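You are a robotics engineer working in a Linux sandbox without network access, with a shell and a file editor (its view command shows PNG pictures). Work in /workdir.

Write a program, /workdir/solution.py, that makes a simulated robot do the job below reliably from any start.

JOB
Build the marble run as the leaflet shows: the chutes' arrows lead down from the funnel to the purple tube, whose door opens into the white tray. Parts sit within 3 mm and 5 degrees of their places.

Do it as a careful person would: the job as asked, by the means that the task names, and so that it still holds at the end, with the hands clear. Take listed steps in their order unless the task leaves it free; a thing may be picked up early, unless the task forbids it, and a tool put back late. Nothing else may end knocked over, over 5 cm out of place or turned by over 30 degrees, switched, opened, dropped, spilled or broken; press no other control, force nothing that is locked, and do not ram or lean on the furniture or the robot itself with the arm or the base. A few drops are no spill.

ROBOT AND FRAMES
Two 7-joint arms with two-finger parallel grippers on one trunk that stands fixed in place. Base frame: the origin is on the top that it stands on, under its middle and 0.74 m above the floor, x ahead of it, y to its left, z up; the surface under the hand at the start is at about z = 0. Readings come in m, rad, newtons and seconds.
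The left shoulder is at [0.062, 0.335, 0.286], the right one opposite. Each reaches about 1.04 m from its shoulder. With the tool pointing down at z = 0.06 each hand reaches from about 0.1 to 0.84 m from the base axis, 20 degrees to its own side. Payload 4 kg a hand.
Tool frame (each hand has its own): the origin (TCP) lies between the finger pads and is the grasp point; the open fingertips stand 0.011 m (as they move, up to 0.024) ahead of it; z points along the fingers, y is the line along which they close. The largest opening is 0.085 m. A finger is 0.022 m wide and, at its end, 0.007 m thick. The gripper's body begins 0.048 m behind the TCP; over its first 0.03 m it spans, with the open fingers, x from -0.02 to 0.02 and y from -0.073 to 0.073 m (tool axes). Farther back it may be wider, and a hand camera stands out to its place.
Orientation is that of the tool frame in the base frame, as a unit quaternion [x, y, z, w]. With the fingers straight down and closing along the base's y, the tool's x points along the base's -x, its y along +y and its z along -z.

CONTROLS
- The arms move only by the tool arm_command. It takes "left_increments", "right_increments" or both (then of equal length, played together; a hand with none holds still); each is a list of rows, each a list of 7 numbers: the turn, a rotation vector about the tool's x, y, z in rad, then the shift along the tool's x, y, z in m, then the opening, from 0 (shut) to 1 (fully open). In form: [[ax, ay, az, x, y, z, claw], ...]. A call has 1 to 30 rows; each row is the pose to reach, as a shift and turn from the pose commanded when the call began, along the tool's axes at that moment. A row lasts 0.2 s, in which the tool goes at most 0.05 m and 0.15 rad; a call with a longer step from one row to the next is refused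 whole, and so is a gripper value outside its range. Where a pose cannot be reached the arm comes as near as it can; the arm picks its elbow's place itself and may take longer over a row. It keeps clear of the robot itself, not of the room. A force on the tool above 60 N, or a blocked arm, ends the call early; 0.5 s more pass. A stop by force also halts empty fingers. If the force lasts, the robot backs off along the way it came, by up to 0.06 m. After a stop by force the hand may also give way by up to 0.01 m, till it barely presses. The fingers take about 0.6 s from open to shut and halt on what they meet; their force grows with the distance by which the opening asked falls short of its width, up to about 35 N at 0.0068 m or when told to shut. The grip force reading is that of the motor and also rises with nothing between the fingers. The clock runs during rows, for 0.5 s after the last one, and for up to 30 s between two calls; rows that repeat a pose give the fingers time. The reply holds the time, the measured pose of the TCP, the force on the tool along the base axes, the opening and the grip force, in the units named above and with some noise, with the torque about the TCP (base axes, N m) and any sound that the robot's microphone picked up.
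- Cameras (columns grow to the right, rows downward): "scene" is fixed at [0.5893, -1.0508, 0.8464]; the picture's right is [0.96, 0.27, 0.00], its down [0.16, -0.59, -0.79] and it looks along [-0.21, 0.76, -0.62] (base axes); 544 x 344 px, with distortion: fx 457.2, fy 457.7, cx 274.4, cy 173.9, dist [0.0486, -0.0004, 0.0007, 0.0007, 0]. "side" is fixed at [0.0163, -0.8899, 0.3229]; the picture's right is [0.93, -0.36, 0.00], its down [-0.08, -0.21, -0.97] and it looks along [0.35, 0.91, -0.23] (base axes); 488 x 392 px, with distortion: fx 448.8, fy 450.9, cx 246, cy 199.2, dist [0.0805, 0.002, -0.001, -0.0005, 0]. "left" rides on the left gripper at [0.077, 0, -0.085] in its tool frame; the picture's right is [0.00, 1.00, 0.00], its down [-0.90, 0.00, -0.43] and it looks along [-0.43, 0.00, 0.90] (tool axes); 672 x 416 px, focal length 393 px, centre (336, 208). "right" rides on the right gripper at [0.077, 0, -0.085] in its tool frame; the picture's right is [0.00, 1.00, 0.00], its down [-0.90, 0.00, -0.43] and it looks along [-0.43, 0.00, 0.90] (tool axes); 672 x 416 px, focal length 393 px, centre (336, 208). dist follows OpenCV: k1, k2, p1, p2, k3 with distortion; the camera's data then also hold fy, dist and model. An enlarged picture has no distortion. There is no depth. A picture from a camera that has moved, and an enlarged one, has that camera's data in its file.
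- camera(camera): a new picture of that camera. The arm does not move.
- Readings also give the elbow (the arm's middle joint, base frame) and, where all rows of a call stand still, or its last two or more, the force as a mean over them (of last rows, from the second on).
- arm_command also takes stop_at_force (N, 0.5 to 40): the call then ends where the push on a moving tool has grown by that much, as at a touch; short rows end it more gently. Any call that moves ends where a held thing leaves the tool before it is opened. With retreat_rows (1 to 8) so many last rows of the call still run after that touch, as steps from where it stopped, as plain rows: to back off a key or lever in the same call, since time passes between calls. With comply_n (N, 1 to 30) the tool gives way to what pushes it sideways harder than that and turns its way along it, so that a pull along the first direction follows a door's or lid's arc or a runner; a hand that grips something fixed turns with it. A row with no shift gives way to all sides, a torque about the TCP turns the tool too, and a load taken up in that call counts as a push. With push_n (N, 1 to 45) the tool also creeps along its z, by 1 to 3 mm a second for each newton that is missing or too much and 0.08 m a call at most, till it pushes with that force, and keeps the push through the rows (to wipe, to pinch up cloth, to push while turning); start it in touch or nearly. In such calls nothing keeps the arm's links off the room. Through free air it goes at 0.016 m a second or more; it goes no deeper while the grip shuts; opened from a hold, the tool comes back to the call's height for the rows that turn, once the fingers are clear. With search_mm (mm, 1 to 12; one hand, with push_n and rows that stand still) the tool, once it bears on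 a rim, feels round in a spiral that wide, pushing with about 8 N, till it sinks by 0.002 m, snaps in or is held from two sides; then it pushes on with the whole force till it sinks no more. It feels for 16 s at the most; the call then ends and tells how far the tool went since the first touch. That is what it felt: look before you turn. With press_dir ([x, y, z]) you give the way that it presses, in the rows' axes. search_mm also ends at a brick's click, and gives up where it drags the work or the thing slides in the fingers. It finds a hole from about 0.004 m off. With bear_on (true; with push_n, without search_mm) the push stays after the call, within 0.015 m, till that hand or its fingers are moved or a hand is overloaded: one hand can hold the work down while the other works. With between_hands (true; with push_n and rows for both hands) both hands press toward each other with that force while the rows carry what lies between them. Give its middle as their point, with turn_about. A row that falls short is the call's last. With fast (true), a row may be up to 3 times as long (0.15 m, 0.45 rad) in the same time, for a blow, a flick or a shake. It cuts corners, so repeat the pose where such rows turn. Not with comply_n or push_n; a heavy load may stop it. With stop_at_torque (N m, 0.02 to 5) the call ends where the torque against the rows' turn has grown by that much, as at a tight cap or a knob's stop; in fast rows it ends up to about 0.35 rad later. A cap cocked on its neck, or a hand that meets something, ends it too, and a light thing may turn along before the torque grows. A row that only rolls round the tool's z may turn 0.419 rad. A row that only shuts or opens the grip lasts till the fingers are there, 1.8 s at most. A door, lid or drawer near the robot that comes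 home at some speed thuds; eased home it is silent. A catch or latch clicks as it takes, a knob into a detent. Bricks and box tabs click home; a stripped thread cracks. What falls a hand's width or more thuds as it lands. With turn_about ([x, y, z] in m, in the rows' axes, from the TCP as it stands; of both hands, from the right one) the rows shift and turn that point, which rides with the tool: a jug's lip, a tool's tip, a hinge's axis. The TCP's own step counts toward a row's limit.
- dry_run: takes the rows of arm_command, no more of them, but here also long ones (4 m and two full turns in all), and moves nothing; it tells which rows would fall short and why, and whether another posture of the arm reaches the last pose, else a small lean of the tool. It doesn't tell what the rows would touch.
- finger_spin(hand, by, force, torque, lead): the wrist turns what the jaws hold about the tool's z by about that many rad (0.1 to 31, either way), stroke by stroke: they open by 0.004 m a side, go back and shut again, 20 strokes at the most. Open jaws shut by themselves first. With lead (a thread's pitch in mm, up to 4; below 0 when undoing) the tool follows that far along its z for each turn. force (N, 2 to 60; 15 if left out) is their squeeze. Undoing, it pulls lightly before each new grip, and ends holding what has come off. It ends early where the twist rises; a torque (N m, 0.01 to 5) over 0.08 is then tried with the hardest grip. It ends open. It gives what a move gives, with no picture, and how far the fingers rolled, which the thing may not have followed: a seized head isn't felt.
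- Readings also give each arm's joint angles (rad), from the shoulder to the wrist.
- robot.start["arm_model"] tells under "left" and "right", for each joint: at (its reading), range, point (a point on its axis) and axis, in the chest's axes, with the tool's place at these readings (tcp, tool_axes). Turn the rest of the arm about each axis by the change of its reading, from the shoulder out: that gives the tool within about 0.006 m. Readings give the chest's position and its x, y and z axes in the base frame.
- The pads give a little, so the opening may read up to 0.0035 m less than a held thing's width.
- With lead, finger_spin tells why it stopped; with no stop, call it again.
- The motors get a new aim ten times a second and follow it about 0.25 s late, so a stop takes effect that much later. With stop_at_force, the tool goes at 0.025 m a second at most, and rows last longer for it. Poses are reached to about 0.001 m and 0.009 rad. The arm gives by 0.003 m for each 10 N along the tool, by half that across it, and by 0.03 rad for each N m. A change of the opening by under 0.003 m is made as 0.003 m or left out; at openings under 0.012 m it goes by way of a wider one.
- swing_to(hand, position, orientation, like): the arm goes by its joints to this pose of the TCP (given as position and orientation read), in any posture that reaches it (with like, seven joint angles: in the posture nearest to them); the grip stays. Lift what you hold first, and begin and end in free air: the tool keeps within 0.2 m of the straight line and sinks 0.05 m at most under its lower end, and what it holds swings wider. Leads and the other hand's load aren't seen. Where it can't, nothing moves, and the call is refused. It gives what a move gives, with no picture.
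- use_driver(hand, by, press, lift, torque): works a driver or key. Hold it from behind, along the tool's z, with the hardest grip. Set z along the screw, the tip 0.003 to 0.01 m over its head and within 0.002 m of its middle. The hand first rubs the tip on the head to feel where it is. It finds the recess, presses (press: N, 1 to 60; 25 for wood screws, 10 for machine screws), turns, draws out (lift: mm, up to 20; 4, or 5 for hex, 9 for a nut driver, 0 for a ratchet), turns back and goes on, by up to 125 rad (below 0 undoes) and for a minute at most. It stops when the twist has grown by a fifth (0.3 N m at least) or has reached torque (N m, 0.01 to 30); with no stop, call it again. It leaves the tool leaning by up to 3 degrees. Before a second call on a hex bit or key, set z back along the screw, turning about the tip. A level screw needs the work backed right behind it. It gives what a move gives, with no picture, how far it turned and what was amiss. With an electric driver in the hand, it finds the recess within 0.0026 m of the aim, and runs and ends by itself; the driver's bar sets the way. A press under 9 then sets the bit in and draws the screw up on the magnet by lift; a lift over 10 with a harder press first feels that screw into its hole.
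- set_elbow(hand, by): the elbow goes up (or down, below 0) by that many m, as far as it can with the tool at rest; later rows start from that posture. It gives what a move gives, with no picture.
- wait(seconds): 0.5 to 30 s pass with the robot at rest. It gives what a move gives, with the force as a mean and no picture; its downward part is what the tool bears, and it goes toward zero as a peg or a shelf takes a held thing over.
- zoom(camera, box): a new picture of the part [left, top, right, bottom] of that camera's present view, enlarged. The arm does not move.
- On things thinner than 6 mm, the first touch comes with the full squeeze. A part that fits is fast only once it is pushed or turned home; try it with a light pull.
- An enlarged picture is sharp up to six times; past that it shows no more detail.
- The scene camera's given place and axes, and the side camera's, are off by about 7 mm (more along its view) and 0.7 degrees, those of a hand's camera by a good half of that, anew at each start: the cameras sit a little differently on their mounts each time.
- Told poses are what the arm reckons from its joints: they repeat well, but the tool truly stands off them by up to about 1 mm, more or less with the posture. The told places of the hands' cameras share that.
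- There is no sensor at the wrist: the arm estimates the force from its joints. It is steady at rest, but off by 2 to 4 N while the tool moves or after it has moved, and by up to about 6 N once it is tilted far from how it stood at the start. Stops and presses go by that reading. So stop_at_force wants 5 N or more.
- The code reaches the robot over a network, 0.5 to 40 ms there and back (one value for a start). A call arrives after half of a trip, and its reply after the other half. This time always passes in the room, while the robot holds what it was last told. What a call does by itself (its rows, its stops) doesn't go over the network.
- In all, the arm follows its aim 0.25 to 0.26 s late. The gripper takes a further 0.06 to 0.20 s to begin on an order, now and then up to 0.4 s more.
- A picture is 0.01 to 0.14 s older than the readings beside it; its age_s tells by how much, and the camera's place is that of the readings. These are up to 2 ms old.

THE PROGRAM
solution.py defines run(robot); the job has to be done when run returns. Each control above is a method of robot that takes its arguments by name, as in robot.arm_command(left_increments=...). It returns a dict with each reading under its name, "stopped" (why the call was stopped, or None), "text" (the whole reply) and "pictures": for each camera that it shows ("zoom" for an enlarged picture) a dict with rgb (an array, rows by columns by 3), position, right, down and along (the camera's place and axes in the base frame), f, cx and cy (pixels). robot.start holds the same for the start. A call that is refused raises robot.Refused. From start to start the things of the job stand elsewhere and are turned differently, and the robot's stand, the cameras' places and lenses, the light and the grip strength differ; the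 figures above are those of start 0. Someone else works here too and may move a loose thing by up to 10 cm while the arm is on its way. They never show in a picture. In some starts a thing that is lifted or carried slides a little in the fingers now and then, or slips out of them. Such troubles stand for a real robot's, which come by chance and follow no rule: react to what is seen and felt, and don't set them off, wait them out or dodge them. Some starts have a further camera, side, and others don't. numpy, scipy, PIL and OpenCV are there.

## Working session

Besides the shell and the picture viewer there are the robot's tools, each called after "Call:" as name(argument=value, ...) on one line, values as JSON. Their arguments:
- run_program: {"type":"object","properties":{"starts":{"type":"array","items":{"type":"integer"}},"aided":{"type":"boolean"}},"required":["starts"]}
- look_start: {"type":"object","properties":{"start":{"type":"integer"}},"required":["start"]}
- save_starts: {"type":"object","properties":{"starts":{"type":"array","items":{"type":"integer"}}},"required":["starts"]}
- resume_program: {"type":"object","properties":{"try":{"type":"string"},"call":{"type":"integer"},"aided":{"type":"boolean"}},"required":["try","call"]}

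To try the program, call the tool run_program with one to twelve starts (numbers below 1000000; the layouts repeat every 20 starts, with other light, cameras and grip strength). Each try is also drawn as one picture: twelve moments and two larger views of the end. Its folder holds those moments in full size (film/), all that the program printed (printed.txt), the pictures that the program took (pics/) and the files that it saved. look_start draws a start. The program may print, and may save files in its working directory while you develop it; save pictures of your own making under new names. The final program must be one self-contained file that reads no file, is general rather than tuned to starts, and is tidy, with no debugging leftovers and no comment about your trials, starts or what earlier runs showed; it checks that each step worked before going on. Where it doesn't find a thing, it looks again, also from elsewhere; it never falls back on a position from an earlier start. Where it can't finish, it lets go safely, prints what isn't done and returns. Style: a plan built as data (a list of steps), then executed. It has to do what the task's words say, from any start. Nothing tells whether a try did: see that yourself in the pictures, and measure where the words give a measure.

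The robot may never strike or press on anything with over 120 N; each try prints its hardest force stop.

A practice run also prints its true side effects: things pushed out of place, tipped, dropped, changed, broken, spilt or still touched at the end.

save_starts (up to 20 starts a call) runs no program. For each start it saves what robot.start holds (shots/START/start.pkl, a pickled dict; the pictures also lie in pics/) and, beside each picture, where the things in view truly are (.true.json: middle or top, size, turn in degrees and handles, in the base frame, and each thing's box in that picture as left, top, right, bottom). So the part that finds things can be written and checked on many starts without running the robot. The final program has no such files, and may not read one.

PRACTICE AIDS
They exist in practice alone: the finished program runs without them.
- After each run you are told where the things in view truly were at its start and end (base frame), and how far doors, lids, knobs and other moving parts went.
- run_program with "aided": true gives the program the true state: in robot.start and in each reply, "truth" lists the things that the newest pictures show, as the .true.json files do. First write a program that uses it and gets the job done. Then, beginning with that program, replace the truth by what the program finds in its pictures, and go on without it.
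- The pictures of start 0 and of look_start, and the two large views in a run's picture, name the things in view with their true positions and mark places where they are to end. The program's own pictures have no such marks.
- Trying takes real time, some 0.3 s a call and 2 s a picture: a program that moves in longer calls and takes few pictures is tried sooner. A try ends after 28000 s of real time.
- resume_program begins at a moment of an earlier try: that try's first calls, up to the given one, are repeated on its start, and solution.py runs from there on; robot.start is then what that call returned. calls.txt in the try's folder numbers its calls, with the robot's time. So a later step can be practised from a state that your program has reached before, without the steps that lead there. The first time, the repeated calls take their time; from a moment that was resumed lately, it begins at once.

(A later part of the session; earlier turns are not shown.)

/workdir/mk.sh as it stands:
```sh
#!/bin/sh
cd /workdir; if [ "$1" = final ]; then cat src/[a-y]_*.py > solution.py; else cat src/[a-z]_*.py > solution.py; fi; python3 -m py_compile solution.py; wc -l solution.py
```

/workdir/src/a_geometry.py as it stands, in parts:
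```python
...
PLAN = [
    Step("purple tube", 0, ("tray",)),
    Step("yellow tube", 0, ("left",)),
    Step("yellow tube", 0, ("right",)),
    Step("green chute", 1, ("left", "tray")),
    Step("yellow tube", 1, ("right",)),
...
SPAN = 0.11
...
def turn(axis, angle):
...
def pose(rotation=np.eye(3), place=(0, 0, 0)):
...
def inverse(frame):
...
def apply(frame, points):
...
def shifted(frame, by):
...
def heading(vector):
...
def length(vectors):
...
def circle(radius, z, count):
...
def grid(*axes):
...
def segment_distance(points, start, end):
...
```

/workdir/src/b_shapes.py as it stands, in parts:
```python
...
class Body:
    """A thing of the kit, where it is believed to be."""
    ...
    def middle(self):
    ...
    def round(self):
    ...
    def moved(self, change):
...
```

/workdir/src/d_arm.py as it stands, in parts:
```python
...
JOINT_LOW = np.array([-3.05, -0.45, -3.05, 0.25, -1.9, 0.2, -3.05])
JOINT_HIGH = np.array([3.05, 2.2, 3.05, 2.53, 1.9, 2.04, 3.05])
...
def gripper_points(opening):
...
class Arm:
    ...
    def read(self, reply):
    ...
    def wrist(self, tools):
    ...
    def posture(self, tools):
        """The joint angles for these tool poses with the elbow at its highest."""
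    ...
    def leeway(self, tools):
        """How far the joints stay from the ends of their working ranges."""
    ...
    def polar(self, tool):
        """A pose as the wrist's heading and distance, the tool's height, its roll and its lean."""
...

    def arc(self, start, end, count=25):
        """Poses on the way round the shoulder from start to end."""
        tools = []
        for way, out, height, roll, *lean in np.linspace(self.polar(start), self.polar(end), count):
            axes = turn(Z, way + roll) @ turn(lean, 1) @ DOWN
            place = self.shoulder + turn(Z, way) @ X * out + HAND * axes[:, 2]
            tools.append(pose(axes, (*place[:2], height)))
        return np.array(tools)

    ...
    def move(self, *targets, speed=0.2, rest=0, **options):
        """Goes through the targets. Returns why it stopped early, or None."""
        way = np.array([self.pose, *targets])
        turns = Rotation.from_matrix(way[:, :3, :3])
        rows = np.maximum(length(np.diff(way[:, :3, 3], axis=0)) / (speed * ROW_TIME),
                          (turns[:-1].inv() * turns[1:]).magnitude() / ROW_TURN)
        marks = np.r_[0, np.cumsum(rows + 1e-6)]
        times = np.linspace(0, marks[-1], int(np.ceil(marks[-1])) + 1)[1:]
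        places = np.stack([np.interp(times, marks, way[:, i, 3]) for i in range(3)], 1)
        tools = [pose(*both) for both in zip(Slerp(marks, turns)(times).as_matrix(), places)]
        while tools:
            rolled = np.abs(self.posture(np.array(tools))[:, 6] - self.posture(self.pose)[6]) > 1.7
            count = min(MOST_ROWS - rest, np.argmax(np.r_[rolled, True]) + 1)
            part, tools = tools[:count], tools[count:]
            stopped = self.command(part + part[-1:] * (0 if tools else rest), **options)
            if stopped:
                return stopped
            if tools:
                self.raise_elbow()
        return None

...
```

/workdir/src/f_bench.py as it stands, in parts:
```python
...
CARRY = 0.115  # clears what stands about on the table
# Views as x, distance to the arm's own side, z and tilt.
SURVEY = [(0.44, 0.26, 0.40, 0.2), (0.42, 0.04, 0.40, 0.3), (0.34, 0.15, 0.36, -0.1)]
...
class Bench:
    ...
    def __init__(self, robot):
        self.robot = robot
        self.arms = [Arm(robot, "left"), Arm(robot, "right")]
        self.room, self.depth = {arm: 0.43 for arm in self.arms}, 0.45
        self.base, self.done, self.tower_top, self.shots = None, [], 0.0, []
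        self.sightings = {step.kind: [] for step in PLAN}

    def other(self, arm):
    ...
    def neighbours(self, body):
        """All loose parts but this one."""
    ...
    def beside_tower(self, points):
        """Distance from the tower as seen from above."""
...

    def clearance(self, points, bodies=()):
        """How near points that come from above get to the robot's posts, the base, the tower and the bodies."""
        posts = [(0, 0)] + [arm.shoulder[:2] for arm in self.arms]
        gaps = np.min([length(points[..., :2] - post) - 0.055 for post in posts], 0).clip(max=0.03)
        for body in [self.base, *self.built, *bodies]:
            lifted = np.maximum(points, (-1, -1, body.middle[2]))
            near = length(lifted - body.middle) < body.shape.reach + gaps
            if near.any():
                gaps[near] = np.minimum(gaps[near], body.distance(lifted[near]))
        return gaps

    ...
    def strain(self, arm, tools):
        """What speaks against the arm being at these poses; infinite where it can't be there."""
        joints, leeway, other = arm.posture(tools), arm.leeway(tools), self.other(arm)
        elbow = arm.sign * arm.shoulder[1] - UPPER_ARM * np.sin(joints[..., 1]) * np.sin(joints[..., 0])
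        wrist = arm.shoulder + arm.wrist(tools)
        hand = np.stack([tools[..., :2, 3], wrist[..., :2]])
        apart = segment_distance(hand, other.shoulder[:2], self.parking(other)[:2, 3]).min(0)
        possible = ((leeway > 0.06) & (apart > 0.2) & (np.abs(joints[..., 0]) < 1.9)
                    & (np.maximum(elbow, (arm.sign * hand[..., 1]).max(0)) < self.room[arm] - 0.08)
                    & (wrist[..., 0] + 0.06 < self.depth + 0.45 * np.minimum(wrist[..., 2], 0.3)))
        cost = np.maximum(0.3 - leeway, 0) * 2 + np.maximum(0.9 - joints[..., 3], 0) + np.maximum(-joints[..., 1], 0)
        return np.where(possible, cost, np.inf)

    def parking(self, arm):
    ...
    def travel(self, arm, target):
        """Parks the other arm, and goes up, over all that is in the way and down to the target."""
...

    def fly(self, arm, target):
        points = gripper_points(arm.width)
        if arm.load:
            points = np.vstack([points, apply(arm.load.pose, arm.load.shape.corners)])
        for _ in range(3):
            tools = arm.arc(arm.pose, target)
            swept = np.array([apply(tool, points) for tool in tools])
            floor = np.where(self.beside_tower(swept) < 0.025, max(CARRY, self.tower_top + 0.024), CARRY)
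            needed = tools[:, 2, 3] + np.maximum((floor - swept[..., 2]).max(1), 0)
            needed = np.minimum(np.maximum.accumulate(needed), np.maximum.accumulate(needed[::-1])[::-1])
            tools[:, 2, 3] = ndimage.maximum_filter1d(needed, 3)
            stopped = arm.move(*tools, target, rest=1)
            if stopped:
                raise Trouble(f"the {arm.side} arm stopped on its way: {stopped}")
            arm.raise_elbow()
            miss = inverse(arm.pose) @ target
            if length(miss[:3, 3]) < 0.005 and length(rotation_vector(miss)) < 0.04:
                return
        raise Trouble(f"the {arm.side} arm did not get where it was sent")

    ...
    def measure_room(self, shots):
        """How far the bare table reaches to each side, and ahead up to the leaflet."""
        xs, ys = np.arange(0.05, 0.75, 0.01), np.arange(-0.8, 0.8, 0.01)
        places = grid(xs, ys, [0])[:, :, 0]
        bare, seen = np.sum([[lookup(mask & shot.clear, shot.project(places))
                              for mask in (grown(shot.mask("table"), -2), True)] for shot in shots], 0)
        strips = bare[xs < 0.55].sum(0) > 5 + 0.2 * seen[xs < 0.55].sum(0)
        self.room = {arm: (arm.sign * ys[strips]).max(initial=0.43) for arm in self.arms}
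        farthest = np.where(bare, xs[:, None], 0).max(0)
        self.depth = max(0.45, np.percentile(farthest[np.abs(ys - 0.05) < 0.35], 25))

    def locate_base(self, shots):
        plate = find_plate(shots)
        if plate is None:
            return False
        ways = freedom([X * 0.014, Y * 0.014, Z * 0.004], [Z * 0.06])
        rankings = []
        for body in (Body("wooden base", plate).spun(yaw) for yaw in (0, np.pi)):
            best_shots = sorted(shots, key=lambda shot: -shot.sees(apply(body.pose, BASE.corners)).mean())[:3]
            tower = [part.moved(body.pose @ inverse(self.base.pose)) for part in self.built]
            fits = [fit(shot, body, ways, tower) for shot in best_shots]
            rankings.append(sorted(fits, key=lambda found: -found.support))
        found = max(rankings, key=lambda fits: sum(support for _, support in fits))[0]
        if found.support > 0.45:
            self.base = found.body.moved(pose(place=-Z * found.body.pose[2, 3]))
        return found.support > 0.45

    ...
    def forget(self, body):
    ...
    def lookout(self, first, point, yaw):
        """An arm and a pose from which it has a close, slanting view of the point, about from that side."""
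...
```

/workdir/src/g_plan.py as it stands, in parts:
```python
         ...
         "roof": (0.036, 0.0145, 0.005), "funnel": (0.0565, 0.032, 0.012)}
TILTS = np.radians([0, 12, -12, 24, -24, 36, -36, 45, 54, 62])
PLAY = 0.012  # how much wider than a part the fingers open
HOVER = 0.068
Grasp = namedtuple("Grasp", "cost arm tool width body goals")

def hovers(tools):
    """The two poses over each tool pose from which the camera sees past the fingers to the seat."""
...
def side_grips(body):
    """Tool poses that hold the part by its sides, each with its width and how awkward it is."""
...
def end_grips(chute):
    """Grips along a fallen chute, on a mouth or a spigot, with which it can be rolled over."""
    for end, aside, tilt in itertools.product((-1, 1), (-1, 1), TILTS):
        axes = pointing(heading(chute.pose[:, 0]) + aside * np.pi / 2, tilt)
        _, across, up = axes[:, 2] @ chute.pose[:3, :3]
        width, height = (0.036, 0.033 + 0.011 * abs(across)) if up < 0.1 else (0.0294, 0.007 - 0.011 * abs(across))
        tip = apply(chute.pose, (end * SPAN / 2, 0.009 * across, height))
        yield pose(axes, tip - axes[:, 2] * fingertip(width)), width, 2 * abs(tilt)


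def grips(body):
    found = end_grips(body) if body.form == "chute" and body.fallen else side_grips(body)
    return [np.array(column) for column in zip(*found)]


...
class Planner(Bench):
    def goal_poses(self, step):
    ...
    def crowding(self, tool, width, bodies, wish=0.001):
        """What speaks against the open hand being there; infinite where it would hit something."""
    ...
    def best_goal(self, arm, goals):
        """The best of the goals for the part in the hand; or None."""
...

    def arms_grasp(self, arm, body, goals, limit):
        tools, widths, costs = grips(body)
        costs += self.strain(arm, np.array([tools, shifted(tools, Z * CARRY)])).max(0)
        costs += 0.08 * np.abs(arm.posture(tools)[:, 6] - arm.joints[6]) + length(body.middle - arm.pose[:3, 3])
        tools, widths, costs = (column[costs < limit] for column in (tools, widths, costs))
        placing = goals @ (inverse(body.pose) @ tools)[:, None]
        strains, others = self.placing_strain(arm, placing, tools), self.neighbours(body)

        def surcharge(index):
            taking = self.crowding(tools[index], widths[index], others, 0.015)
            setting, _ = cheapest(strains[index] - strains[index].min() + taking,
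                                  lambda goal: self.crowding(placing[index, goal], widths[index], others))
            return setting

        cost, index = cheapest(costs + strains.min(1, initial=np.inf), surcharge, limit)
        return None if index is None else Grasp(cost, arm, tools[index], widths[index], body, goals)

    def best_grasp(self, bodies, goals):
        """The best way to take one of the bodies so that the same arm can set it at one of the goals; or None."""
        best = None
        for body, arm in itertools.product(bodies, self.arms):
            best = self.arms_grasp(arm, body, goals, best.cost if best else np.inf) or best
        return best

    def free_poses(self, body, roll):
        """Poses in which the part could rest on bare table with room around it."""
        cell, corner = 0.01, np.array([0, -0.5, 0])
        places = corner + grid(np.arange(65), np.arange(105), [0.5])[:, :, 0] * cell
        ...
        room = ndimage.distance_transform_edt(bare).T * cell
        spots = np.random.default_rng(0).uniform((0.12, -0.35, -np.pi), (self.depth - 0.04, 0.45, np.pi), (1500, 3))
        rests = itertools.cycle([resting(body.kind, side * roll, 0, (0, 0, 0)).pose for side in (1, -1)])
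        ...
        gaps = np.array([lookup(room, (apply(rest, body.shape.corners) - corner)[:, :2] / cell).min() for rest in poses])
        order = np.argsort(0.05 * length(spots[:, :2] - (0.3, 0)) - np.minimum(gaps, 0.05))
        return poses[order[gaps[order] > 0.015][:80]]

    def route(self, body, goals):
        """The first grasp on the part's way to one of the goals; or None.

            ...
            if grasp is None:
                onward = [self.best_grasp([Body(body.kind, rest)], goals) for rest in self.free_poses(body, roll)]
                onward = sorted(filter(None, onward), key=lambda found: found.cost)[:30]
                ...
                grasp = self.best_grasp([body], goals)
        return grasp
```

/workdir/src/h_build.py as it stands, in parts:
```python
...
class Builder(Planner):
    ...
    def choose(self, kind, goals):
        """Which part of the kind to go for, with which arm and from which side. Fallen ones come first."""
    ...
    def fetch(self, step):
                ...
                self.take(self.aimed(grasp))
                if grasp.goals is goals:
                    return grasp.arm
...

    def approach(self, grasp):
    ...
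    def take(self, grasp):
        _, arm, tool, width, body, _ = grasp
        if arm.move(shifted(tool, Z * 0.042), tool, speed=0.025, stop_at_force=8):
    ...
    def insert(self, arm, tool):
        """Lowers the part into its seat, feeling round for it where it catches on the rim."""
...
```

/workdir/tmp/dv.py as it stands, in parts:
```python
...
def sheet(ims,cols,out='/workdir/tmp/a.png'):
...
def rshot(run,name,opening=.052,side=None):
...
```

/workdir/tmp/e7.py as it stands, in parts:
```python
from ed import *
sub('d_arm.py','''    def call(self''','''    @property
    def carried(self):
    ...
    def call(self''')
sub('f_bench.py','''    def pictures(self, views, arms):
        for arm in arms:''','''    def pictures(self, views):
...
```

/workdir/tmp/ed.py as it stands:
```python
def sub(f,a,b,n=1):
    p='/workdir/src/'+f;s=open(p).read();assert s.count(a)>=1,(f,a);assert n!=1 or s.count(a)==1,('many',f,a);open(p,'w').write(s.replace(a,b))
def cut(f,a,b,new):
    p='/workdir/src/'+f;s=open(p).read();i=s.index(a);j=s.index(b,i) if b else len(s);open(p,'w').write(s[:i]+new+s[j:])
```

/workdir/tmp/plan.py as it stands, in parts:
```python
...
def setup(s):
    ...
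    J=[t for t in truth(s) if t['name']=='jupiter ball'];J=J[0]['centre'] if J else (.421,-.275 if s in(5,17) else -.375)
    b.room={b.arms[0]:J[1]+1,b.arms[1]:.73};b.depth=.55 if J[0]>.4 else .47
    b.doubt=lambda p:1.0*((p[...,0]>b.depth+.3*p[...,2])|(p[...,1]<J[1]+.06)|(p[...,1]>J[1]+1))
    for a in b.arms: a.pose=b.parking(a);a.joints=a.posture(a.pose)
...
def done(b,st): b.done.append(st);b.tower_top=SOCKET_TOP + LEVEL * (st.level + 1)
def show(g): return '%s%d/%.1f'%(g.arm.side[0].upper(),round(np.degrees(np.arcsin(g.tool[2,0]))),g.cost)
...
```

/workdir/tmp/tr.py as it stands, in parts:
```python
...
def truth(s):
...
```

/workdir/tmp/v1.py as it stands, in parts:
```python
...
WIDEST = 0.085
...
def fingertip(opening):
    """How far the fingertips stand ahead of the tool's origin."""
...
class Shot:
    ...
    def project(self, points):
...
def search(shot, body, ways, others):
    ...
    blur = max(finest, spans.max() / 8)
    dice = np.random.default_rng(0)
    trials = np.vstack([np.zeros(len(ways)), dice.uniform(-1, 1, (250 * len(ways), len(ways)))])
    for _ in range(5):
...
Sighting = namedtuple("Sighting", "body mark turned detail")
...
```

```bash
cd /workdir && cat > tmp/p2.py <<'E'
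from plan import *
for s,k in ((3,'red chute'),(4,'blue chute'),(5,'red chute'),(6,'blue chute'),(8,'blue chute'),(14,'blue chute'),(15,'purple tube'),(15,'blue chute'),(17,'blue chute')):
    b=setup(s)
    for st in PLAN:
        if st.kind==k: break
        b.sightings[st.kind].pop();done(b,st)
    body=b.sightings[k][0].body;L=b.arms[0];d=body.middle-L.shoulder
    print('==',s,k,body.middle[:2],'yaw %.0f'%np.degrees(heading(body.pose[:,0])),'from shoulder %.2f @%.0f'%(length(d[:2]),np.degrees(heading(d))),'room %.2f'%b.room[L],'free',len(b.free_poses(body,0)))
    tools,w,c=grips(body)
    for a in b.arms:
        lw=np.minimum(a.leeway(tools),a.leeway(shifted(tools,Z*CARRY)));S=b.strain(a,np.array([tools,shifted(tools,Z*CARRY)])).max(0)
        for i in [i for i in np.argsort(c) if lw[i]>-.05][:5]:
            print('  ',a.side,'yaw %.0f tilt %.0f'%(np.degrees(heading(tools[i][:,0])),np.degrees(np.arcsin(tools[i][2,0]))),np.delete(a.posture(tools[i]),2),'lw %.2f strain %.1f crowd %.1f'%(lw[i],S[i],b.crowding(tools[i],w[i],b.neighbours(body),.015)))
E
python3 tmp/p2.py; python3 -c "
import pickle;d=pickle.load(open('shots/0/start.pkl','rb'))
m=d['arm_model']['left'];print([j['range'] for j in (m['joints'] if 'joints' in m else [])] or m)"
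```

```text
== 3 red chute [0.2  0.29] yaw -96 from shoulder 0.15 @-17 room 0.62 free 80
   left yaw 84 tilt 36 [1.09 0.73 2.47 0.64 0.58 3.08] lw -0.03 strain inf crowd 0.0
   left yaw -96 tilt -36 [ 1.09  0.73  2.47  0.64  0.58 -0.06] lw 0.06 strain inf crowd 0.0
   left yaw -96 tilt 45 [-0.84  0.87  2.52 -0.82  0.61 -2.89] lw 0.01 strain inf crowd 0.0
   left yaw 84 tilt 45 [1.16 0.84 2.36 0.55 0.73 3.1 ] lw -0.05 strain inf crowd 0.0
   left yaw -96 tilt 54 [-0.91  0.98  2.41 -0.69  0.74 -2.95] lw -0.00 strain inf crowd 0.0
   right yaw 84 tilt 0 [ 1.35  1.03  1.07 -0.    1.04  0.12] lw 0.70 strain inf crowd 0.1
   right yaw -96 tilt 0 [ 1.35  1.03  1.07 -0.    1.04 -3.02] lw 0.03 strain inf crowd 0.1
   right yaw 84 tilt -12 [1.36 1.23 0.62 0.02 1.5  0.1 ] lw 0.18 strain inf crowd 0.1
   right yaw 84 tilt 12 [ 1.33  0.9   1.39 -0.05  0.64  0.17] lw 0.44 strain inf crowd 0.0
   right yaw -96 tilt 12 [ 1.36  1.23  0.62  0.02  1.5  -3.04] lw 0.01 strain inf crowd 0.1
== 4 blue chute [0.05 0.16] yaw -177 from shoulder 0.17 @-94 room 0.53 free 80
   left yaw 3 tilt 24 [2.24 0.6  2.57 0.9  0.4  3.08] lw -0.04 strain inf crowd 0.0
   left yaw -177 tilt -24 [ 2.24  0.6   2.57  0.9   0.4  -0.06] lw -0.04 strain inf crowd 0.0
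   left yaw 3 tilt -36 [ 0.74  0.74  2.54 -0.95  0.54  0.19] lw -0.01 strain inf crowd inf
   left yaw -177 tilt 36 [ 0.74  0.74  2.54 -0.95  0.54 -2.95] lw -0.01 strain inf crowd 0.4
   left yaw -177 tilt -36 [ 2.41  0.73  2.45  0.71  0.6  -0.04] lw 0.08 strain inf crowd 0.0
   right yaw 3 tilt 0 [ 1.59  0.77  1.7  -0.    0.68 -1.54] lw 0.48 strain inf crowd 0.0
   right yaw -177 tilt 0 [ 1.59  0.77  1.7  -0.    0.68  1.6 ] lw 0.48 strain inf crowd 0.0
   right yaw 3 tilt -12 [ 1.46  0.79  1.67 -0.31  0.74 -1.17] lw 0.54 strain inf crowd 0.0
   right yaw 3 tilt 12 [ 1.73  0.78  1.69  0.32  0.72 -1.92] lw 0.52 strain inf crowd 0.0
   right yaw -177 tilt 12 [ 1.46  0.79  1.67 -0.31  0.74  1.97] lw 0.54 strain inf crowd 0.0
== 5 red chute [0.09 0.13] yaw -89 from shoulder 0.20 @-80 room 0.72 free 80
   left yaw 91 tilt 12 [ 1.44  0.53  2.44  0.07  0.38 -3.09] lw -0.04 strain inf crowd inf
   left yaw -89 tilt -12 [1.44 0.53 2.44 0.07 0.38 0.05] lw 0.09 strain 0.4 crowd inf
   left yaw -89 tilt -24 [1.46 0.64 2.25 0.06 0.67 0.04] lw 0.28 strain 0.0 crowd inf
   left yaw -89 tilt -36 [1.47 0.78 2.06 0.06 0.93 0.03] lw 0.47 strain 0.0 crowd inf
   right yaw 91 tilt 0 [ 1.5   0.73  1.79 -0.    0.62  0.09] lw 0.42 strain inf crowd 0.0
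   right yaw -89 tilt 0 [ 1.5   0.73  1.79 -0.    0.62 -3.05] lw -0.00 strain inf crowd 0.9
   right yaw 91 tilt -12 [1.51 0.84 1.54 0.02 0.97 0.07] lw 0.77 strain inf crowd 0.7
   right yaw 91 tilt 12 [ 1.48  0.66  2.02 -0.09  0.26  0.19] lw 0.06 strain inf crowd inf
   right yaw -89 tilt 12 [ 1.51  0.84  1.54  0.02  0.97 -3.08] lw -0.03 strain inf crowd 0.0
== 6 blue chute [0.14 0.47] yaw 148 from shoulder 0.16 @62 room 0.72 free 80
   left yaw -32 tilt 36 [-1.91  0.73  2.49 -0.75  0.57 -3.05] lw 0.00 strain inf crowd 0.0
   left yaw -32 tilt -36 [-0.17  0.74  2.54  0.88  0.53 -0.18] lw -0.01 strain inf crowd 0.1
   left yaw 148 tilt 36 [-0.17  0.74  2.54  0.88  0.53  2.96] lw -0.01 strain inf crowd 0.0
   left yaw 148 tilt -36 [-1.91  0.73  2.49 -0.75  0.57  0.09] lw 0.04 strain inf crowd 0.0
   left yaw 148 tilt 45 [-0.08  0.85  2.44  0.74  0.67  3.  ] lw 0.05 strain inf crowd 0.0
   right yaw 148 tilt 54 [ 1.15  1.57  0.24 -0.97  1.32  1.68] lw -0.01 strain inf crowd 0.0
== 8 blue chute [0.21 0.3 ] yaw -139 from shoulder 0.15 @-12 room 0.62 free 80
   left yaw 41 tilt -24 [-0.22  0.6   2.49 -0.45  0.47 -0.06] lw 0.04 strain inf crowd 0.0
   left yaw -139 tilt 24 [-0.22  0.6   2.49 -0.45  0.47  3.09] lw -0.04 strain inf crowd 0.0
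   left yaw 41 tilt -36 [-0.31  0.73  2.33 -0.37  0.71 -0.05] lw 0.20 strain 0.2 crowd inf
   left yaw -139 tilt 36 [-0.31  0.73  2.33 -0.37  0.71  3.09] lw -0.04 strain inf crowd 0.0
   left yaw -139 tilt 45 [-0.35  0.84  2.21 -0.33  0.87  3.1 ] lw -0.05 strain inf crowd 0.0
   right yaw 41 tilt 0 [ 1.34  1.07  0.99 -0.    1.09 -0.62] lw 0.61 strain inf crowd 0.0
   right yaw -139 tilt 0 [ 1.34  1.07  0.99 -0.    1.09  2.52] lw 0.53 strain inf crowd 0.1
   right yaw 41 tilt -12 [ 1.28  1.25  0.59 -0.11  1.48 -0.55] lw 0.14 strain inf crowd 0.0
   right yaw 41 tilt 12 [ 1.4   0.96  1.27  0.19  0.77 -0.81] lw 0.57 strain inf crowd 0.5
   right yaw -139 tilt 12 [ 1.28  1.25  0.59 -0.11  1.48  2.6 ] lw 0.14 strain inf crowd 0.0
== 14 blue chute [0.21 0.35] yaw 57 from shoulder 0.15 @6 room 0.57 free 80
   left yaw -123 tilt 24 [-0.51  0.6   2.49 -0.43  0.47  3.09] lw -0.04 strain inf crowd 0.0
   left yaw 57 tilt -24 [-0.51  0.6   2.49 -0.43  0.47 -0.06] lw 0.04 strain inf crowd 0.0
   left yaw -123 tilt 36 [-0.6   0.73  2.32 -0.35  0.71  3.09] lw -0.04 strain inf crowd 0.0
   left yaw 57 tilt -36 [-0.6   0.73  2.32 -0.35  0.71 -0.05] lw 0.21 strain inf crowd 0.0
   left yaw -123 tilt 45 [-0.64  0.84  2.2  -0.32  0.88  3.1 ] lw -0.05 strain inf crowd 0.0
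   right yaw -123 tilt 0 [ 1.35  1.2   0.67 -0.    1.27  2.79] lw 0.24 strain inf crowd 0.5
   right yaw 57 tilt 0 [ 1.35  1.2   0.67 -0.    1.27 -0.36] lw 0.24 strain inf crowd 0.0
   right yaw -123 tilt -12 [1.39 1.03 1.08 0.11 0.83 2.68] lw 0.34 strain inf crowd 0.7
   right yaw 57 tilt 12 [ 1.39  1.03  1.08  0.11  0.83 -0.46] lw 0.63 strain inf crowd 0.7
   right yaw -123 tilt -24 [1.43 0.95 1.37 0.39 0.47 2.39] lw 0.27 strain inf crowd inf
== 15 purple tube [0.12 0.17] yaw 51 from shoulder 0.17 @-69 room 0.68 free 80
   left yaw -100 tilt -12 [1.36 0.5  2.56 0.29 0.29 0.11] lw -0.03 strain inf crowd 0.0
   left yaw -129 tilt -24 [1.66 0.59 2.48 0.52 0.48 0.09] lw 0.05 strain inf crowd inf
   left yaw -115 tilt -24 [1.55 0.6  2.43 0.36 0.53 0.1 ] lw 0.10 strain 0.4 crowd inf
   left yaw -143 tilt -24 [1.76 0.59 2.54 0.72 0.43 0.02] lw -0.01 strain inf crowd inf
   left yaw -100 tilt -24 [1.44 0.6  2.39 0.23 0.56 0.09] lw 0.14 strain 0.3 crowd inf
   right yaw -158 tilt 0 [ 1.45  0.79  1.63 -0.    0.73  2.08] lw 0.53 strain inf crowd 0.0
   right yaw -143 tilt 0 [ 1.45  0.79  1.63 -0.    0.73  2.33] lw 0.53 strain inf crowd 0.0
   right yaw -115 tilt 0 [ 1.45  0.79  1.63 -0.    0.73  2.83] lw 0.22 strain inf crowd 0.0
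   right yaw -129 tilt 0 [ 1.45  0.79  1.63 -0.    0.73  2.58] lw 0.47 strain inf crowd 0.0
   right yaw -100 tilt 0 [ 1.45  0.79  1.63 -0.    0.73  3.08] lw -0.03 strain inf crowd 0.0
== 15 blue chute [0.14 0.43] yaw -8 from shoulder 0.12 @52 room 0.68 free 80
   left yaw -8 tilt -36 [-0.26  0.73  2.44  0.41  0.6  -0.02] lw 0.09 strain 0.4 crowd inf
   left yaw -8 tilt 62 [-2.56  1.15  2.45 -0.63  0.69 -2.85] lw -0.05 strain inf crowd inf
== 17 blue chute [0.19 0.3 ] yaw -89 from shoulder 0.14 @-12 room 0.72 free 80
   left yaw 91 tilt 36 [1.02 0.73 2.49 0.6  0.56 3.07] lw -0.02 strain inf crowd 0.3
   left yaw -89 tilt -36 [ 1.02  0.73  2.49  0.6   0.56 -0.07] lw 0.04 strain inf crowd 0.3
   left yaw -89 tilt 45 [-1.    0.88  2.55 -0.82  0.57 -2.85] lw -0.02 strain inf crowd 2.5
   left yaw 91 tilt 45 [1.08 0.84 2.38 0.51 0.72 3.09] lw -0.04 strain inf crowd 0.3
   left yaw -89 tilt 54 [-1.07  0.99  2.43 -0.67  0.71 -2.92] lw -0.02 strain inf crowd 2.3
   right yaw 91 tilt 0 [ 1.36  1.06  1.   -0.    1.08  0.22] lw 0.63 strain inf crowd inf
   right yaw -89 tilt 0 [ 1.36  1.06  1.   -0.    1.08 -2.92] lw 0.13 strain inf crowd inf
   right yaw 91 tilt -12 [1.39 1.28 0.51 0.04 1.56 0.2 ] lw 0.00 strain inf crowd inf
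   right yaw 91 tilt 12 [ 1.34  0.93  1.33 -0.08  0.68  0.31] lw 0.48 strain inf crowd 1.0
   right yaw -89 tilt 12 [ 1.39  1.28  0.51  0.04  1.56 -2.94] lw 0.00 strain inf crowd inf
{'at': [0.46112, 0.5154, -0.28431, 1.40499, 0.14678, 1.2418, 2.38325], 'range': [[-3.05433, 3.05433], [-2.19911, 2.19911], [-3.05433, 3.05433], [0.03491, 2.53073], [-3.05433, 3.05433], [-2.04204, 2.04204], [-3.05433, 3.05433]], 'point': [[0.06, 0.33, -0.1283], [0.0624, 0.3348, 0.0], [0.1581, 0.2944, 0.1831], [0.2468, 0.2434, 0.367], [0.386, 0.1031, 0.3006], [0.4587, 0.034, 0.2664], [0.4586, 0.0339, 0.0989]], 'axis': [[0.0, 0.0, -1.0], [0.445, 0.8955, 0.0], [0.4414, -0.2193, 0.8701], [0.6457, 0.751, -0.1382], [0.6874, -0.6505, -0.323], [0.6874, 0.7263, 0.0002], [0.0003, 0.0, -1.0]], 'slides': [False, False, False, False, False, False, False], 'tcp': [0.4587, 0.0339, -0.0431], 'tool_axes': [[-1.0, -0.0005, -0.0003], [-0.0005, 1.0, 0.0], [0.0003, 0.0, -1.0]]}
```

```bash
cd /workdir && cat > tmp/e8.py <<'E'
from ed import *
cut('f_bench.py','        apart = segment_distance(hand','''                    & (np.maximum(elbow''','''        column, parked = other.shoulder[:2], self.parking(other)[:2, 3] - (0.03, 0)
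        apart = np.min([length(hand - column) - 0.125, length(hand - parked) - 0.18,
                        np.maximum(segment_distance(hand, column, parked) - 0.18, 0.56 - wrist[..., 2])], (0, 1))
        possible = ((leeway > 0.05) & (apart > 0) & (np.abs(joints[..., 0]) < 1.9)
''')
sub('f_bench.py','''        cost = np.maximum(0.3 - leeway, 0) * 2 + np.maximum(0.9 - joints[..., 3], 0) + np.maximum(-joints[..., 1], 0)
        return np.where(possible, cost, np.inf)''','''        costs = [0.6 - 2 * leeway, 0.9 - joints[..., 3], -joints[..., 1], 1 - apart / 0.08]
        return np.where(possible, np.maximum(costs, 0).sum(0), np.inf)''')
sub('g_plan.py','36, -36, 45, 54','36, -36, 45, -45, 54')
sub('g_plan.py','''def grips(body):
    found = end_grips(body) if body.form == "chute" and body.fallen else side_grips(body)
''','''def grips(body, final=True):
    """The grips that the part allows. A final grip is one with which it can be built in."""
    chute = body.form == "chute"
    found = [] if chute and body.fallen else list(side_grips(body))
    found += end_grips(body) if chute and not final else []
''')
sub('g_plan.py','Grips along a fallen chute, on a mouth or a spigot, with which it can be rolled over.','Grips along a chute, on a mouth or a spigot. With these it can also be rolled over.')
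sub('g_plan.py','''(end * SPAN / 2, 0.009 * across, height))
        yield pose(axes, tip - axes[:, 2] * fingertip(width)), width, 2 * abs(tilt)''','''(end * SPAN / 2, 0.009 * across, height))
        yield pose(axes, tip - axes[:, 2] * fingertip(width)), width, 1 + 2 * abs(tilt)''')
sub('g_plan.py','"cost arm tool width body goals"','"cost arm tool width body goals final"')
sub('g_plan.py','''goals, limit):
        tools, widths, costs = grips(body)''','''goals, final, limit):
        tools, widths, costs = grips(body, final)''')
sub('g_plan.py','widths[index], body, goals)','widths[index], body, goals, final)')
sub('g_plan.py','def best_grasp(self, bodies, goals):','def best_grasp(self, bodies, goals, final=True):')
sub('g_plan.py','self.arms_grasp(arm, body, goals, best','self.arms_grasp(arm, body, goals, final, best')
cut('g_plan.py','                onward = [self.best_grasp(','        return grasp','''                onward = [self.best_grasp([Body(body.kind, rest)], goals, final=roll == 0)
                          for rest in self.free_poses(body, roll)]
                onward = sorted(filter(None, onward), key=lambda found: found.cost)[:30]
                goals = np.reshape([found.body.pose for found in onward], (-1, 4, 4))
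                grasp = self.best_grasp([body], goals, final=False)
''')
sub('h_build.py','if grasp.goals is goals:','if grasp.final:')
sub('h_build.py','_, arm, tool, width, body, _ = grasp','_, arm, tool, width, body, *_ = grasp')
E
python3 tmp/e8.py; python3 tmp/plan.py | tr ' ' '\n' | awk '/^[0-9]+$/{printf "\n%s:",$0} />|FAIL|NOLOOK|\/[3-9]|-36|45/{printf " %s",$0}'
```

```text
0: yR-36/2.5
1:
2:
3: pL24/3.2
4:
5: bL-36/2.3 tR-45/4.8
6: bL-24/2.9>-24(0.38,0.01)R0/1.4
7:
8: pR-36/2.4
9: bR0/3.5
10:
11:
12:
13:
14: yR-45/2.9
15: bL-24/3.0>-24(0.36,-0.04)R0/0.9 oL0/9.0 yR-36/2.5
16: bL-36/2.4
17: bL-45/3.1
18:
19: pR-36/2.6
```

```bash
cd /workdir && cat > tmp/e9.py <<'E'
from ed import *
cut('g_plan.py','    def route(',None,'''    def stopovers(self, body, roll, goals):
        """Places on the table from which the part, resting that way, is easily taken to one of the goals."""
        onward = [self.best_grasp([Body(body.kind, rest)], goals, final=roll == 0)
                  for rest in self.free_poses(body, roll)]
        onward = sorted(filter(None, onward), key=lambda grasp: grasp.cost)[:30]
        return np.reshape([grasp.body.pose for grasp in onward if grasp.cost < onward[0].cost + 0.8], (-1, 4, 4))

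    def route(self, body, goals):
        """The first grasp on the part's way to one of the goals; or None.

        Where no arm can do it well in one go, the part is set down in between, and a fallen
        part is turned a quarter toward upright each time."""
        direct = None if body.fallen else self.best_grasp([body], goals)
        if direct and direct.cost < 2.6:
            return direct
        for roll in [0, np.pi / 2, np.pi][:1 + body.fallen + (body.lean > 2.5)]:
            goals = self.stopovers(body, roll, goals)
            grasp = self.best_grasp([body], goals, final=False)
            if grasp and not (direct and direct.cost < grasp.cost + 0.8):
                return grasp
        return direct


''')
E
python3 tmp/e9.py; cat > tmp/fl.py <<'E'
from plan import *
import dv
def one(s,setup=setup,steps=PLAN):
    b=setup(s);out=[];tag=['']
    def move(arm,*T,**k):
        T=np.array([arm.pose,*T]);o=b.other(arm);P=gripper_points(arm.width)
        if arm.load: P=np.vstack([P,apply(arm.load.pose,arm.load.shape.corners)])
        sw=np.array([apply(t,P) for t in T]);lw=arm.leeway(T).min()
        g=[length(sw[...,:2]-p).min()-.055 for p in (arm.shoulder[:2],o.shoulder[:2],(0,0))]
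        wall=b.room[arm]-(arm.sign*sw[...,1]).max();front=(b.depth+.6*np.minimum(sw[...,2],.3)-sw[...,0]).min()
        oh=length(sw[::2,::9,None]-apply(o.pose,gripper_points(WIDEST))[::9]).min()
        if lw<.02 or min(g)<.012 or wall<.03 or oh<.05 or front<.005:
            J=arm.posture(T);j=np.minimum(J-JOINT_LOW,JOINT_HIGH-J).min(0).argmin()+1
            out.append('\n   %s %s lw %.2f(q%d) posts %s wall %.2f front %.2f other %.2f'%(tag[0],arm.side,lw,j,np.array(g),wall,front,oh))
        arm.pose=T[-1];arm.joints=arm.posture(arm.pose)
    Arm.move=move;Arm.raise_elbow=lambda a:None
    for st in steps:
        goals=b.goal_poses(st)
        for _ in range(5):
            body,a,yaw=b.choose(st.kind,goals);a,v=b.lookout(a,body.middle,yaw);tag[0]=st.kind+' look';a.width=.05;b.travel(a,v)
            g=b.route(body,goals);b.forget(body)
            if g is None: out.append('**FAIL**');break
            a=g.arm;tag[0]=st.kind+' approach';b.approach(g);a.pose=g.tool;a.load=body.moved(inverse(g.tool));a.load_width=a.width=g.width;a.move(shifted(g.tool,Z*.06))
            q=b.best_goal(a,g.goals);t=q@inverse(a.load.pose);tag[0]=st.kind+' carry'
            if g.cost>2.6 or not g.final: out.append(st.kind[0]+show(g)+('' if g.final else '>%d'%round(np.degrees(np.arcsin(t[2,0])))))
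            if g.final:
                h=sorted(hovers(t),key=lambda v:length((v-a.pose)[:3,3]));b.travel(a,h[0]);a.move(h[1]);a.load=None;break
            b.travel(a,shifted(t,Z*.055));a.load=None;b.sightings[st.kind].insert(0,Sighting(Body(st.kind,q),1,True,1))
        done(b,st)
    return '%d '%s+' '.join(out)
if __name__=='__main__':
    for l in Pool(2).map(one,[int(a) for a in sys.argv[1:]] or range(20)): print(l)
E
python3 tmp/fl.py | grep -v "(q6) posts.*[0-9]$xx" | head -90
```

```text
0 
1 
2 
   yellow tube carry right lw 0.56(q4) posts [0.24 0.47 0.29] wall 0.31 front 0.00 other 0.30
3 
4 
   pink roof look left lw 0.55(q4) posts [0.22 0.01 0.06] wall 0.33 front 0.20 other 0.32
5 tR-45/4.3 
   teal funnel carry right lw 0.31(q4) posts [ 0.03  0.15 -0.04] wall 0.48 front 0.27 other 0.29
6 
7 
8 
   yellow tube approach left lw 0.25(q4) posts [0.19 0.22 0.01] wall 0.52 front 0.41 other 0.49 
   yellow tube approach left lw 0.22(q4) posts [0.19 0.22 0.01] wall 0.52 front 0.38 other 0.51 
   yellow tube carry left lw 0.26(q4) posts [0.19 0.21 0.01] wall 0.52 front 0.21 other 0.39
9 
10 
11 
12 
13 
14 yR-45/2.6 
15 bL-24/2.6>-24 
16 
17 bL-45/2.8 
   blue chute carry left lw 0.15(q4) posts [-0.05  0.33  0.07] wall 0.34 front 0.23 other 0.54
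18 
19 
```

```bash
cd /workdir && python3 tmp/fl.py | grep "(q6) posts\|^[0-9]" | tr '\n' ' ' | sed 's/    /\n/g' | head -40
```

```text
0  1  2
 yellow tube look right lw 0.80(q6) posts [0.36 0.52 0.39] wall 0.30 front -0.00 other 0.27
 yellow tube approach right lw 0.61(q6) posts [0.38 0.72 0.54] wall 0.30 front -0.00 other 0.51
 yellow tube approach right lw 0.49(q6) posts [0.38 0.72 0.54] wall 0.31 front -0.03 other 0.51  3
 yellow tube approach right lw 0.56(q6) posts [0.41 0.52 0.43] wall 0.55 front -0.01 other 0.46
 pink roof approach right lw 0.17(q6) posts [0.29 0.54 0.38] wall 0.40 front -0.01 other 0.55 pR24/2.8 4  5 tR-45/4.3  6
 purple tube approach right lw 0.59(q6) posts [0.42 0.52 0.43] wall 0.57 front -0.02 other 0.51 bL-24/2.5>-24 7  8  9
 yellow tube approach right lw 0.46(q6) posts [0.37 0.61 0.47] wall 0.42 front -0.01 other 0.55 10  11  12
 yellow tube approach right lw 0.27(q6) posts [0.27 0.58 0.39] wall 0.39 front 0.00 other 0.58 13
 purple tube approach right lw 0.17(q6) posts [0.3  0.62 0.44] wall 0.35 front -0.01 other 0.54 14 yR-45/2.6
 pink roof approach right lw 0.58(q6) posts [0.37 0.66 0.5 ] wall 0.37 front 0.00 other 0.59
 pink roof approach right lw 0.46(q6) posts [0.37 0.66 0.5 ] wall 0.37 front -0.03 other 0.59 15 bL-24/2.6>-24
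 orange chute approach left lw 0.36(q6) posts [0.29 0.69 0.49] wall 0.16 front -0.02 other 0.79 oL0/1.3>0 16  17 bL-45/2.8  18  19  
```

View /workdir/start0/pics/000_scene.png

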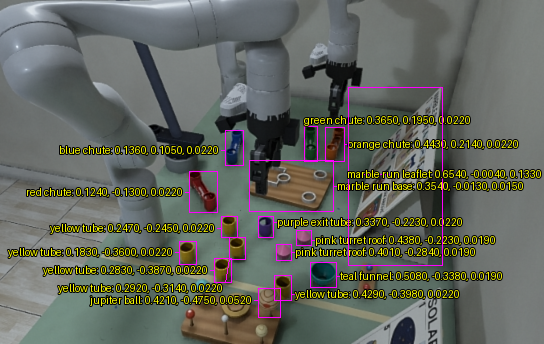

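```bash
cd /workdir && cat > tmp/d2.py <<'E'
from dv import *
ims=[];c=[]
for run in ('012_start1','012_start2','012_start11','010_start0'):
    for f in sorted(glob.glob(f'runs/{run}/pics/*t.png')):
        j=json.load(open(f[:-3]+'json'));R=np.column_stack([j[k] for k in ("right","down","along")]);l=(np.array([0,0,.08])-j['position'])@R
        if l[2]>0 and abs(l[0]/l[2])<.7 and abs(l[1]/l[2])<.42: c.append((l[2],run,f.split('/')[-1]))
c.sort();print(c)
for _,run,n in c[:4]:
    sh=rshot(run,n);im=np.clip(sh.rgb[...,::-1]*1.5,0,255).astype(np.uint8).copy()
    for z,col in((0,(0,0,255)),(.05,(0,255,255)),(.1,(255,0,255))):
        for p in sh.project(circle(.055,z,40)): cv2.circle(im,tuple(p.round().astype(int)),1,col,-1)
    ims.append(im)
sheet(ims,2)
E
python3 tmp/d2.py
```

```text
[(np.float64(0.42917957), '012_start1', '315_right.png'), (np.float64(0.45820972), '012_start1', '296_left.png'), (np.float64(0.4676324399999999), '012_start2', '286_right.png'), (np.float64(0.47895855000000004), '010_start0', '249_right.png'), (np.float64(0.52390534), '012_start11', '012_left.png'), (np.float64(0.52436366), '010_start0', '012_left.png'), (np.float64(0.5249568499999999), '012_start2', '020_right.png'), (np.float64(0.52543773), '012_start1', '020_right.png'), (np.float64(0.52544626), '012_start11', '020_right.png'), (np.float64(0.52555083), '012_start1', '012_left.png'), (np.float64(0.52590702), '012_start2', '012_left.png'), (np.float64(0.52714125), '010_start0', '020_right.png'), (np.float64(0.53071808), '012_start1', '256_right.png'), (np.float64(0.55924115), '012_start11', '297_left.png')]
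```

View /workdir/tmp/a.png

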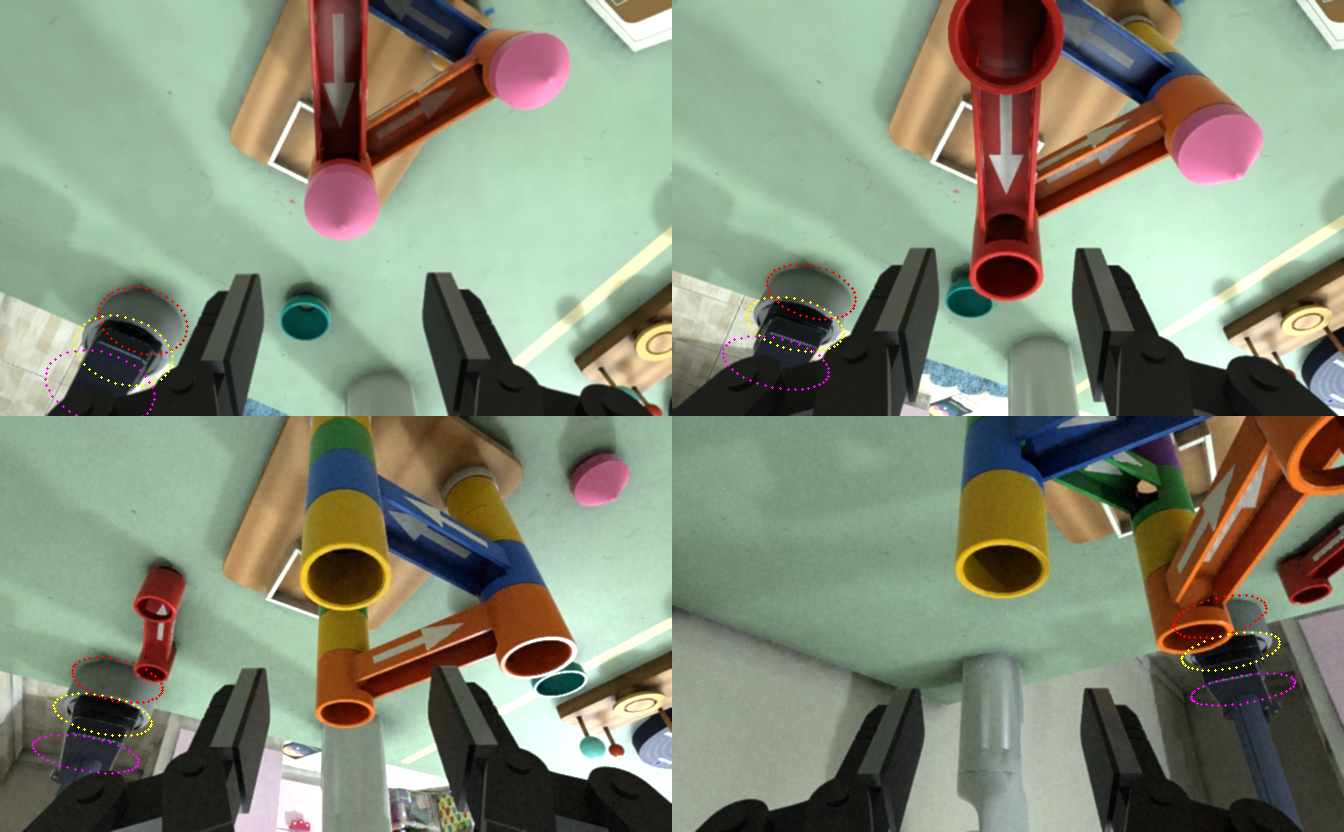

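```bash
cd /workdir && cat > tmp/e10.py <<'E'
from ed import *
cut('d_arm.py','    def arc(','            axes = turn(Z, way + roll)','''    def arc(self, target, turning):
        """Poses on the way round the shoulder to the target. The hand turns within the given shares of the way."""
        shares = np.tile(np.linspace(0, 1, 25)[:, None], 7)
        shares[:, 3:] = np.interp(shares[:, 3:], turning, (0, 1))
        tools = []
        for way, out, height, roll, *lean in (1 - shares) * self.polar(self.pose) + shares * self.polar(target):
''')
sub('f_bench.py','self.room, self.depth = {arm: 0.43 for arm in self.arms}, 0.45','self.room, self.depths = {arm: 0.43 for arm in self.arms}, np.full(len(ACROSS), 0.45)')
sub('f_bench.py','# Views as x,','ACROSS = np.arange(-0.8, 0.8, 0.01)\n# Views as x,')
cut('f_bench.py','    def clearance(','        for body in [self.base','''    def surroundings(self, points):
        """Distance from the robot's own posts, the leaflet on its stand and the walls."""
        x, y, z = np.moveaxis(points, -1, 0)
        gaps = [np.hypot(np.maximum(x + 0.4 * np.maximum(z - 0.08, 0), 0), y) - 0.055,
                np.minimum(np.interp(y, ACROSS, self.depths) + 0.55 * z, self.depths.min() + 0.17) - x]
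        for arm in self.arms:
            gaps += [length(points[..., :2] - arm.shoulder[:2]) - 0.055, self.room[arm] - 0.01 - arm.sign * y]
        return np.min(gaps, 0)

    def clearance(self, points, bodies=()):
        """How near points that come from above get to the surroundings, the base, the tower and the bodies."""
        gaps = np.minimum(self.surroundings(points), 0.03)
''')
cut('f_bench.py','        apart = np.min([length(hand - column)','        costs = [0.6','''        apart = np.min([length(hand - parked) - 0.18,
                        np.maximum(segment_distance(hand, column, parked) - 0.18, 0.56 - wrist[..., 2])], (0, 1))
        apart = np.min([apart, self.surroundings(wrist) - 0.07, self.room[arm] - 0.08 - elbow], 0)
        possible = (leeway > 0.05) & (apart > 0) & (np.abs(joints[..., 0]) < 1.9)
''')
sub('f_bench.py','1 - apart / 0.08]','1 - apart / 0.05]')
cut('f_bench.py','    def fly(','            if stopped:','''    def flight(self, arm, target):
        """The clearest of several ways to the target, raised over the table and the tower."""
        points = np.vstack([gripper_points(round(arm.width, 3))]
                           + [apply(inverse(arm.pose) @ body.pose, body.shape.corners) for body in arm.carried])
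        flights = []
        for detour, turning in itertools.product((0, 0.4), ((0, 1), (0, 0.5), (0.5, 1), (0.3, 0.7))):
            tools = arm.arc(target, turning)
            tools[:, :2, 3] += detour * np.hanning(len(tools))[:, None] * (MIDDLE - tools[:, :2, 3])
            swept = np.array([apply(tool, points) for tool in tools])
            floor = np.where(self.beside_tower(swept) < 0.025, max(CARRY, self.tower_top + 0.024), CARRY)
            needed = tools[:, 2, 3] + np.maximum((floor - swept[..., 2]).max(1), 0)
            needed = np.minimum(np.maximum.accumulate(needed), np.maximum.accumulate(needed[::-1])[::-1])
            rise = ndimage.maximum_filter1d(needed, 3) - tools[:, 2, 3]
            tools[:, 2, 3] += rise
            gaps = self.surroundings(swept + rise[:, None, None] * Z).min(1)
            risk = np.maximum(1 - gaps / 0.025, 0) ** 2 + np.maximum(1 - arm.leeway(tools) / 0.1, 0) ** 2
            flights.append((risk.sum() + detour + 0.5 * (1 - np.ptp(turning)), tools))
            if not risk.any():
                break
        return min(flights, key=lambda flight: flight[0])[1]

    def fly(self, arm, target):
        for _ in range(3):
            stopped = arm.move(*self.flight(arm, target), target, rest=1)
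''')
sub('f_bench.py','ACROSS = np','MIDDLE = np.array([0.33, 0.0])  # where both hands reach well\nACROSS = np')
cut('f_bench.py','        xs, ys = np.arange(0.05','        bare, seen','''        ahead = np.arange(0.05, 0.75, 0.01)
        places = grid(ahead, ACROSS, [0])[:, :, 0]
''')
cut('f_bench.py','        strips = bare','    def locate_base','''        strips = bare[ahead < 0.55].sum(0) > 5 + 0.2 * seen[ahead < 0.55].sum(0)
        self.room = {arm: (arm.sign * ACROSS[strips]).max(initial=0.43) for arm in self.arms}
        farthest = np.where(bare, ahead[:, None], 0.45).max(0)
        leaflet = np.percentile(farthest[np.abs(ACROSS - 0.05) < 0.35], 25)
        self.depths = np.maximum(ndimage.minimum_filter1d(farthest, 5), leaflet)

''')
sub('g_plan.py','''        spots = np.random.default_rng(0).uniform((0.12, -0.35, -np.pi), (self.depth - 0.04, 0.45, np.pi), (1500, 3))''','''        dice = np.random.default_rng(0)
        spots = dice.uniform((0.12, -0.35, -np.pi), (self.depths.min() - 0.04, 0.45, np.pi), (1500, 3))''')
sub('g_plan.py','spots[:, :2] - (0.3, 0)','spots[:, :2] - MIDDLE')
E
python3 tmp/e10.py; python3 - <<'E'
s=open('/workdir/tmp/plan.py').read()
s=s.replace("b.depth=.55 if J[0]>.4 else .47","Lf=[t['centre'] for t in truth(s) if t['name']=='marble run leaflet'] or [{3:(.66,.1),4:(.56,.05),5:(.59,.22),10:(.664,.181),13:(.652,.055),17:(.645,.118)}[s]];b.depths=np.where(abs(ACROSS-Lf[0][1])<.23,Lf[0][0]-.1,.66)")
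s=s.replace("b.depth+.3","np.interp(p[...,1],ACROSS,b.depths)+.3")
open('/workdir/tmp/plan.py','w').write(s)
s=open('/workdir/tmp/fl.py').read()
i=s.index("        g=[length");j=s.index("        oh=")
s=s[:i]+"        g=b.surroundings(sw).min()\n"+s[j:]
s=s.replace("min(g)<.012 or wall<.03 or oh<.05 or front<.005","g<.015 or oh<.05").replace("posts %s wall %.2f front %.2f","gap %.3f").replace("np.array(g),wall,front","g")
open('/workdir/tmp/fl.py','w').write(s)
E
python3 tmp/fl.py; ./mk.sh
```

```text
0 
1 
2 
3 
4 
5 tR-45/4.3
6 bL-24/2.5>-24
7 
8 
9 
   blue chute approach right lw 0.61(q4) gap 0.012 other 0.13 
   blue chute approach right lw 0.81(q4) gap 0.012 other 0.20 
   blue chute carry right lw 0.74(q4) gap 0.012 other 0.14
10 
11 
12 
   blue chute approach left lw 0.09(q4) gap 0.014 other 0.58 
   blue chute carry left lw 0.13(q4) gap 0.014 other 0.32
13 
14 
   yellow tube approach left lw 0.08(q4) gap 0.010 other 0.17
15 bL-24/2.7>-24
16 
17 bL-45/2.7
18 
19 
1686 solution.py
```

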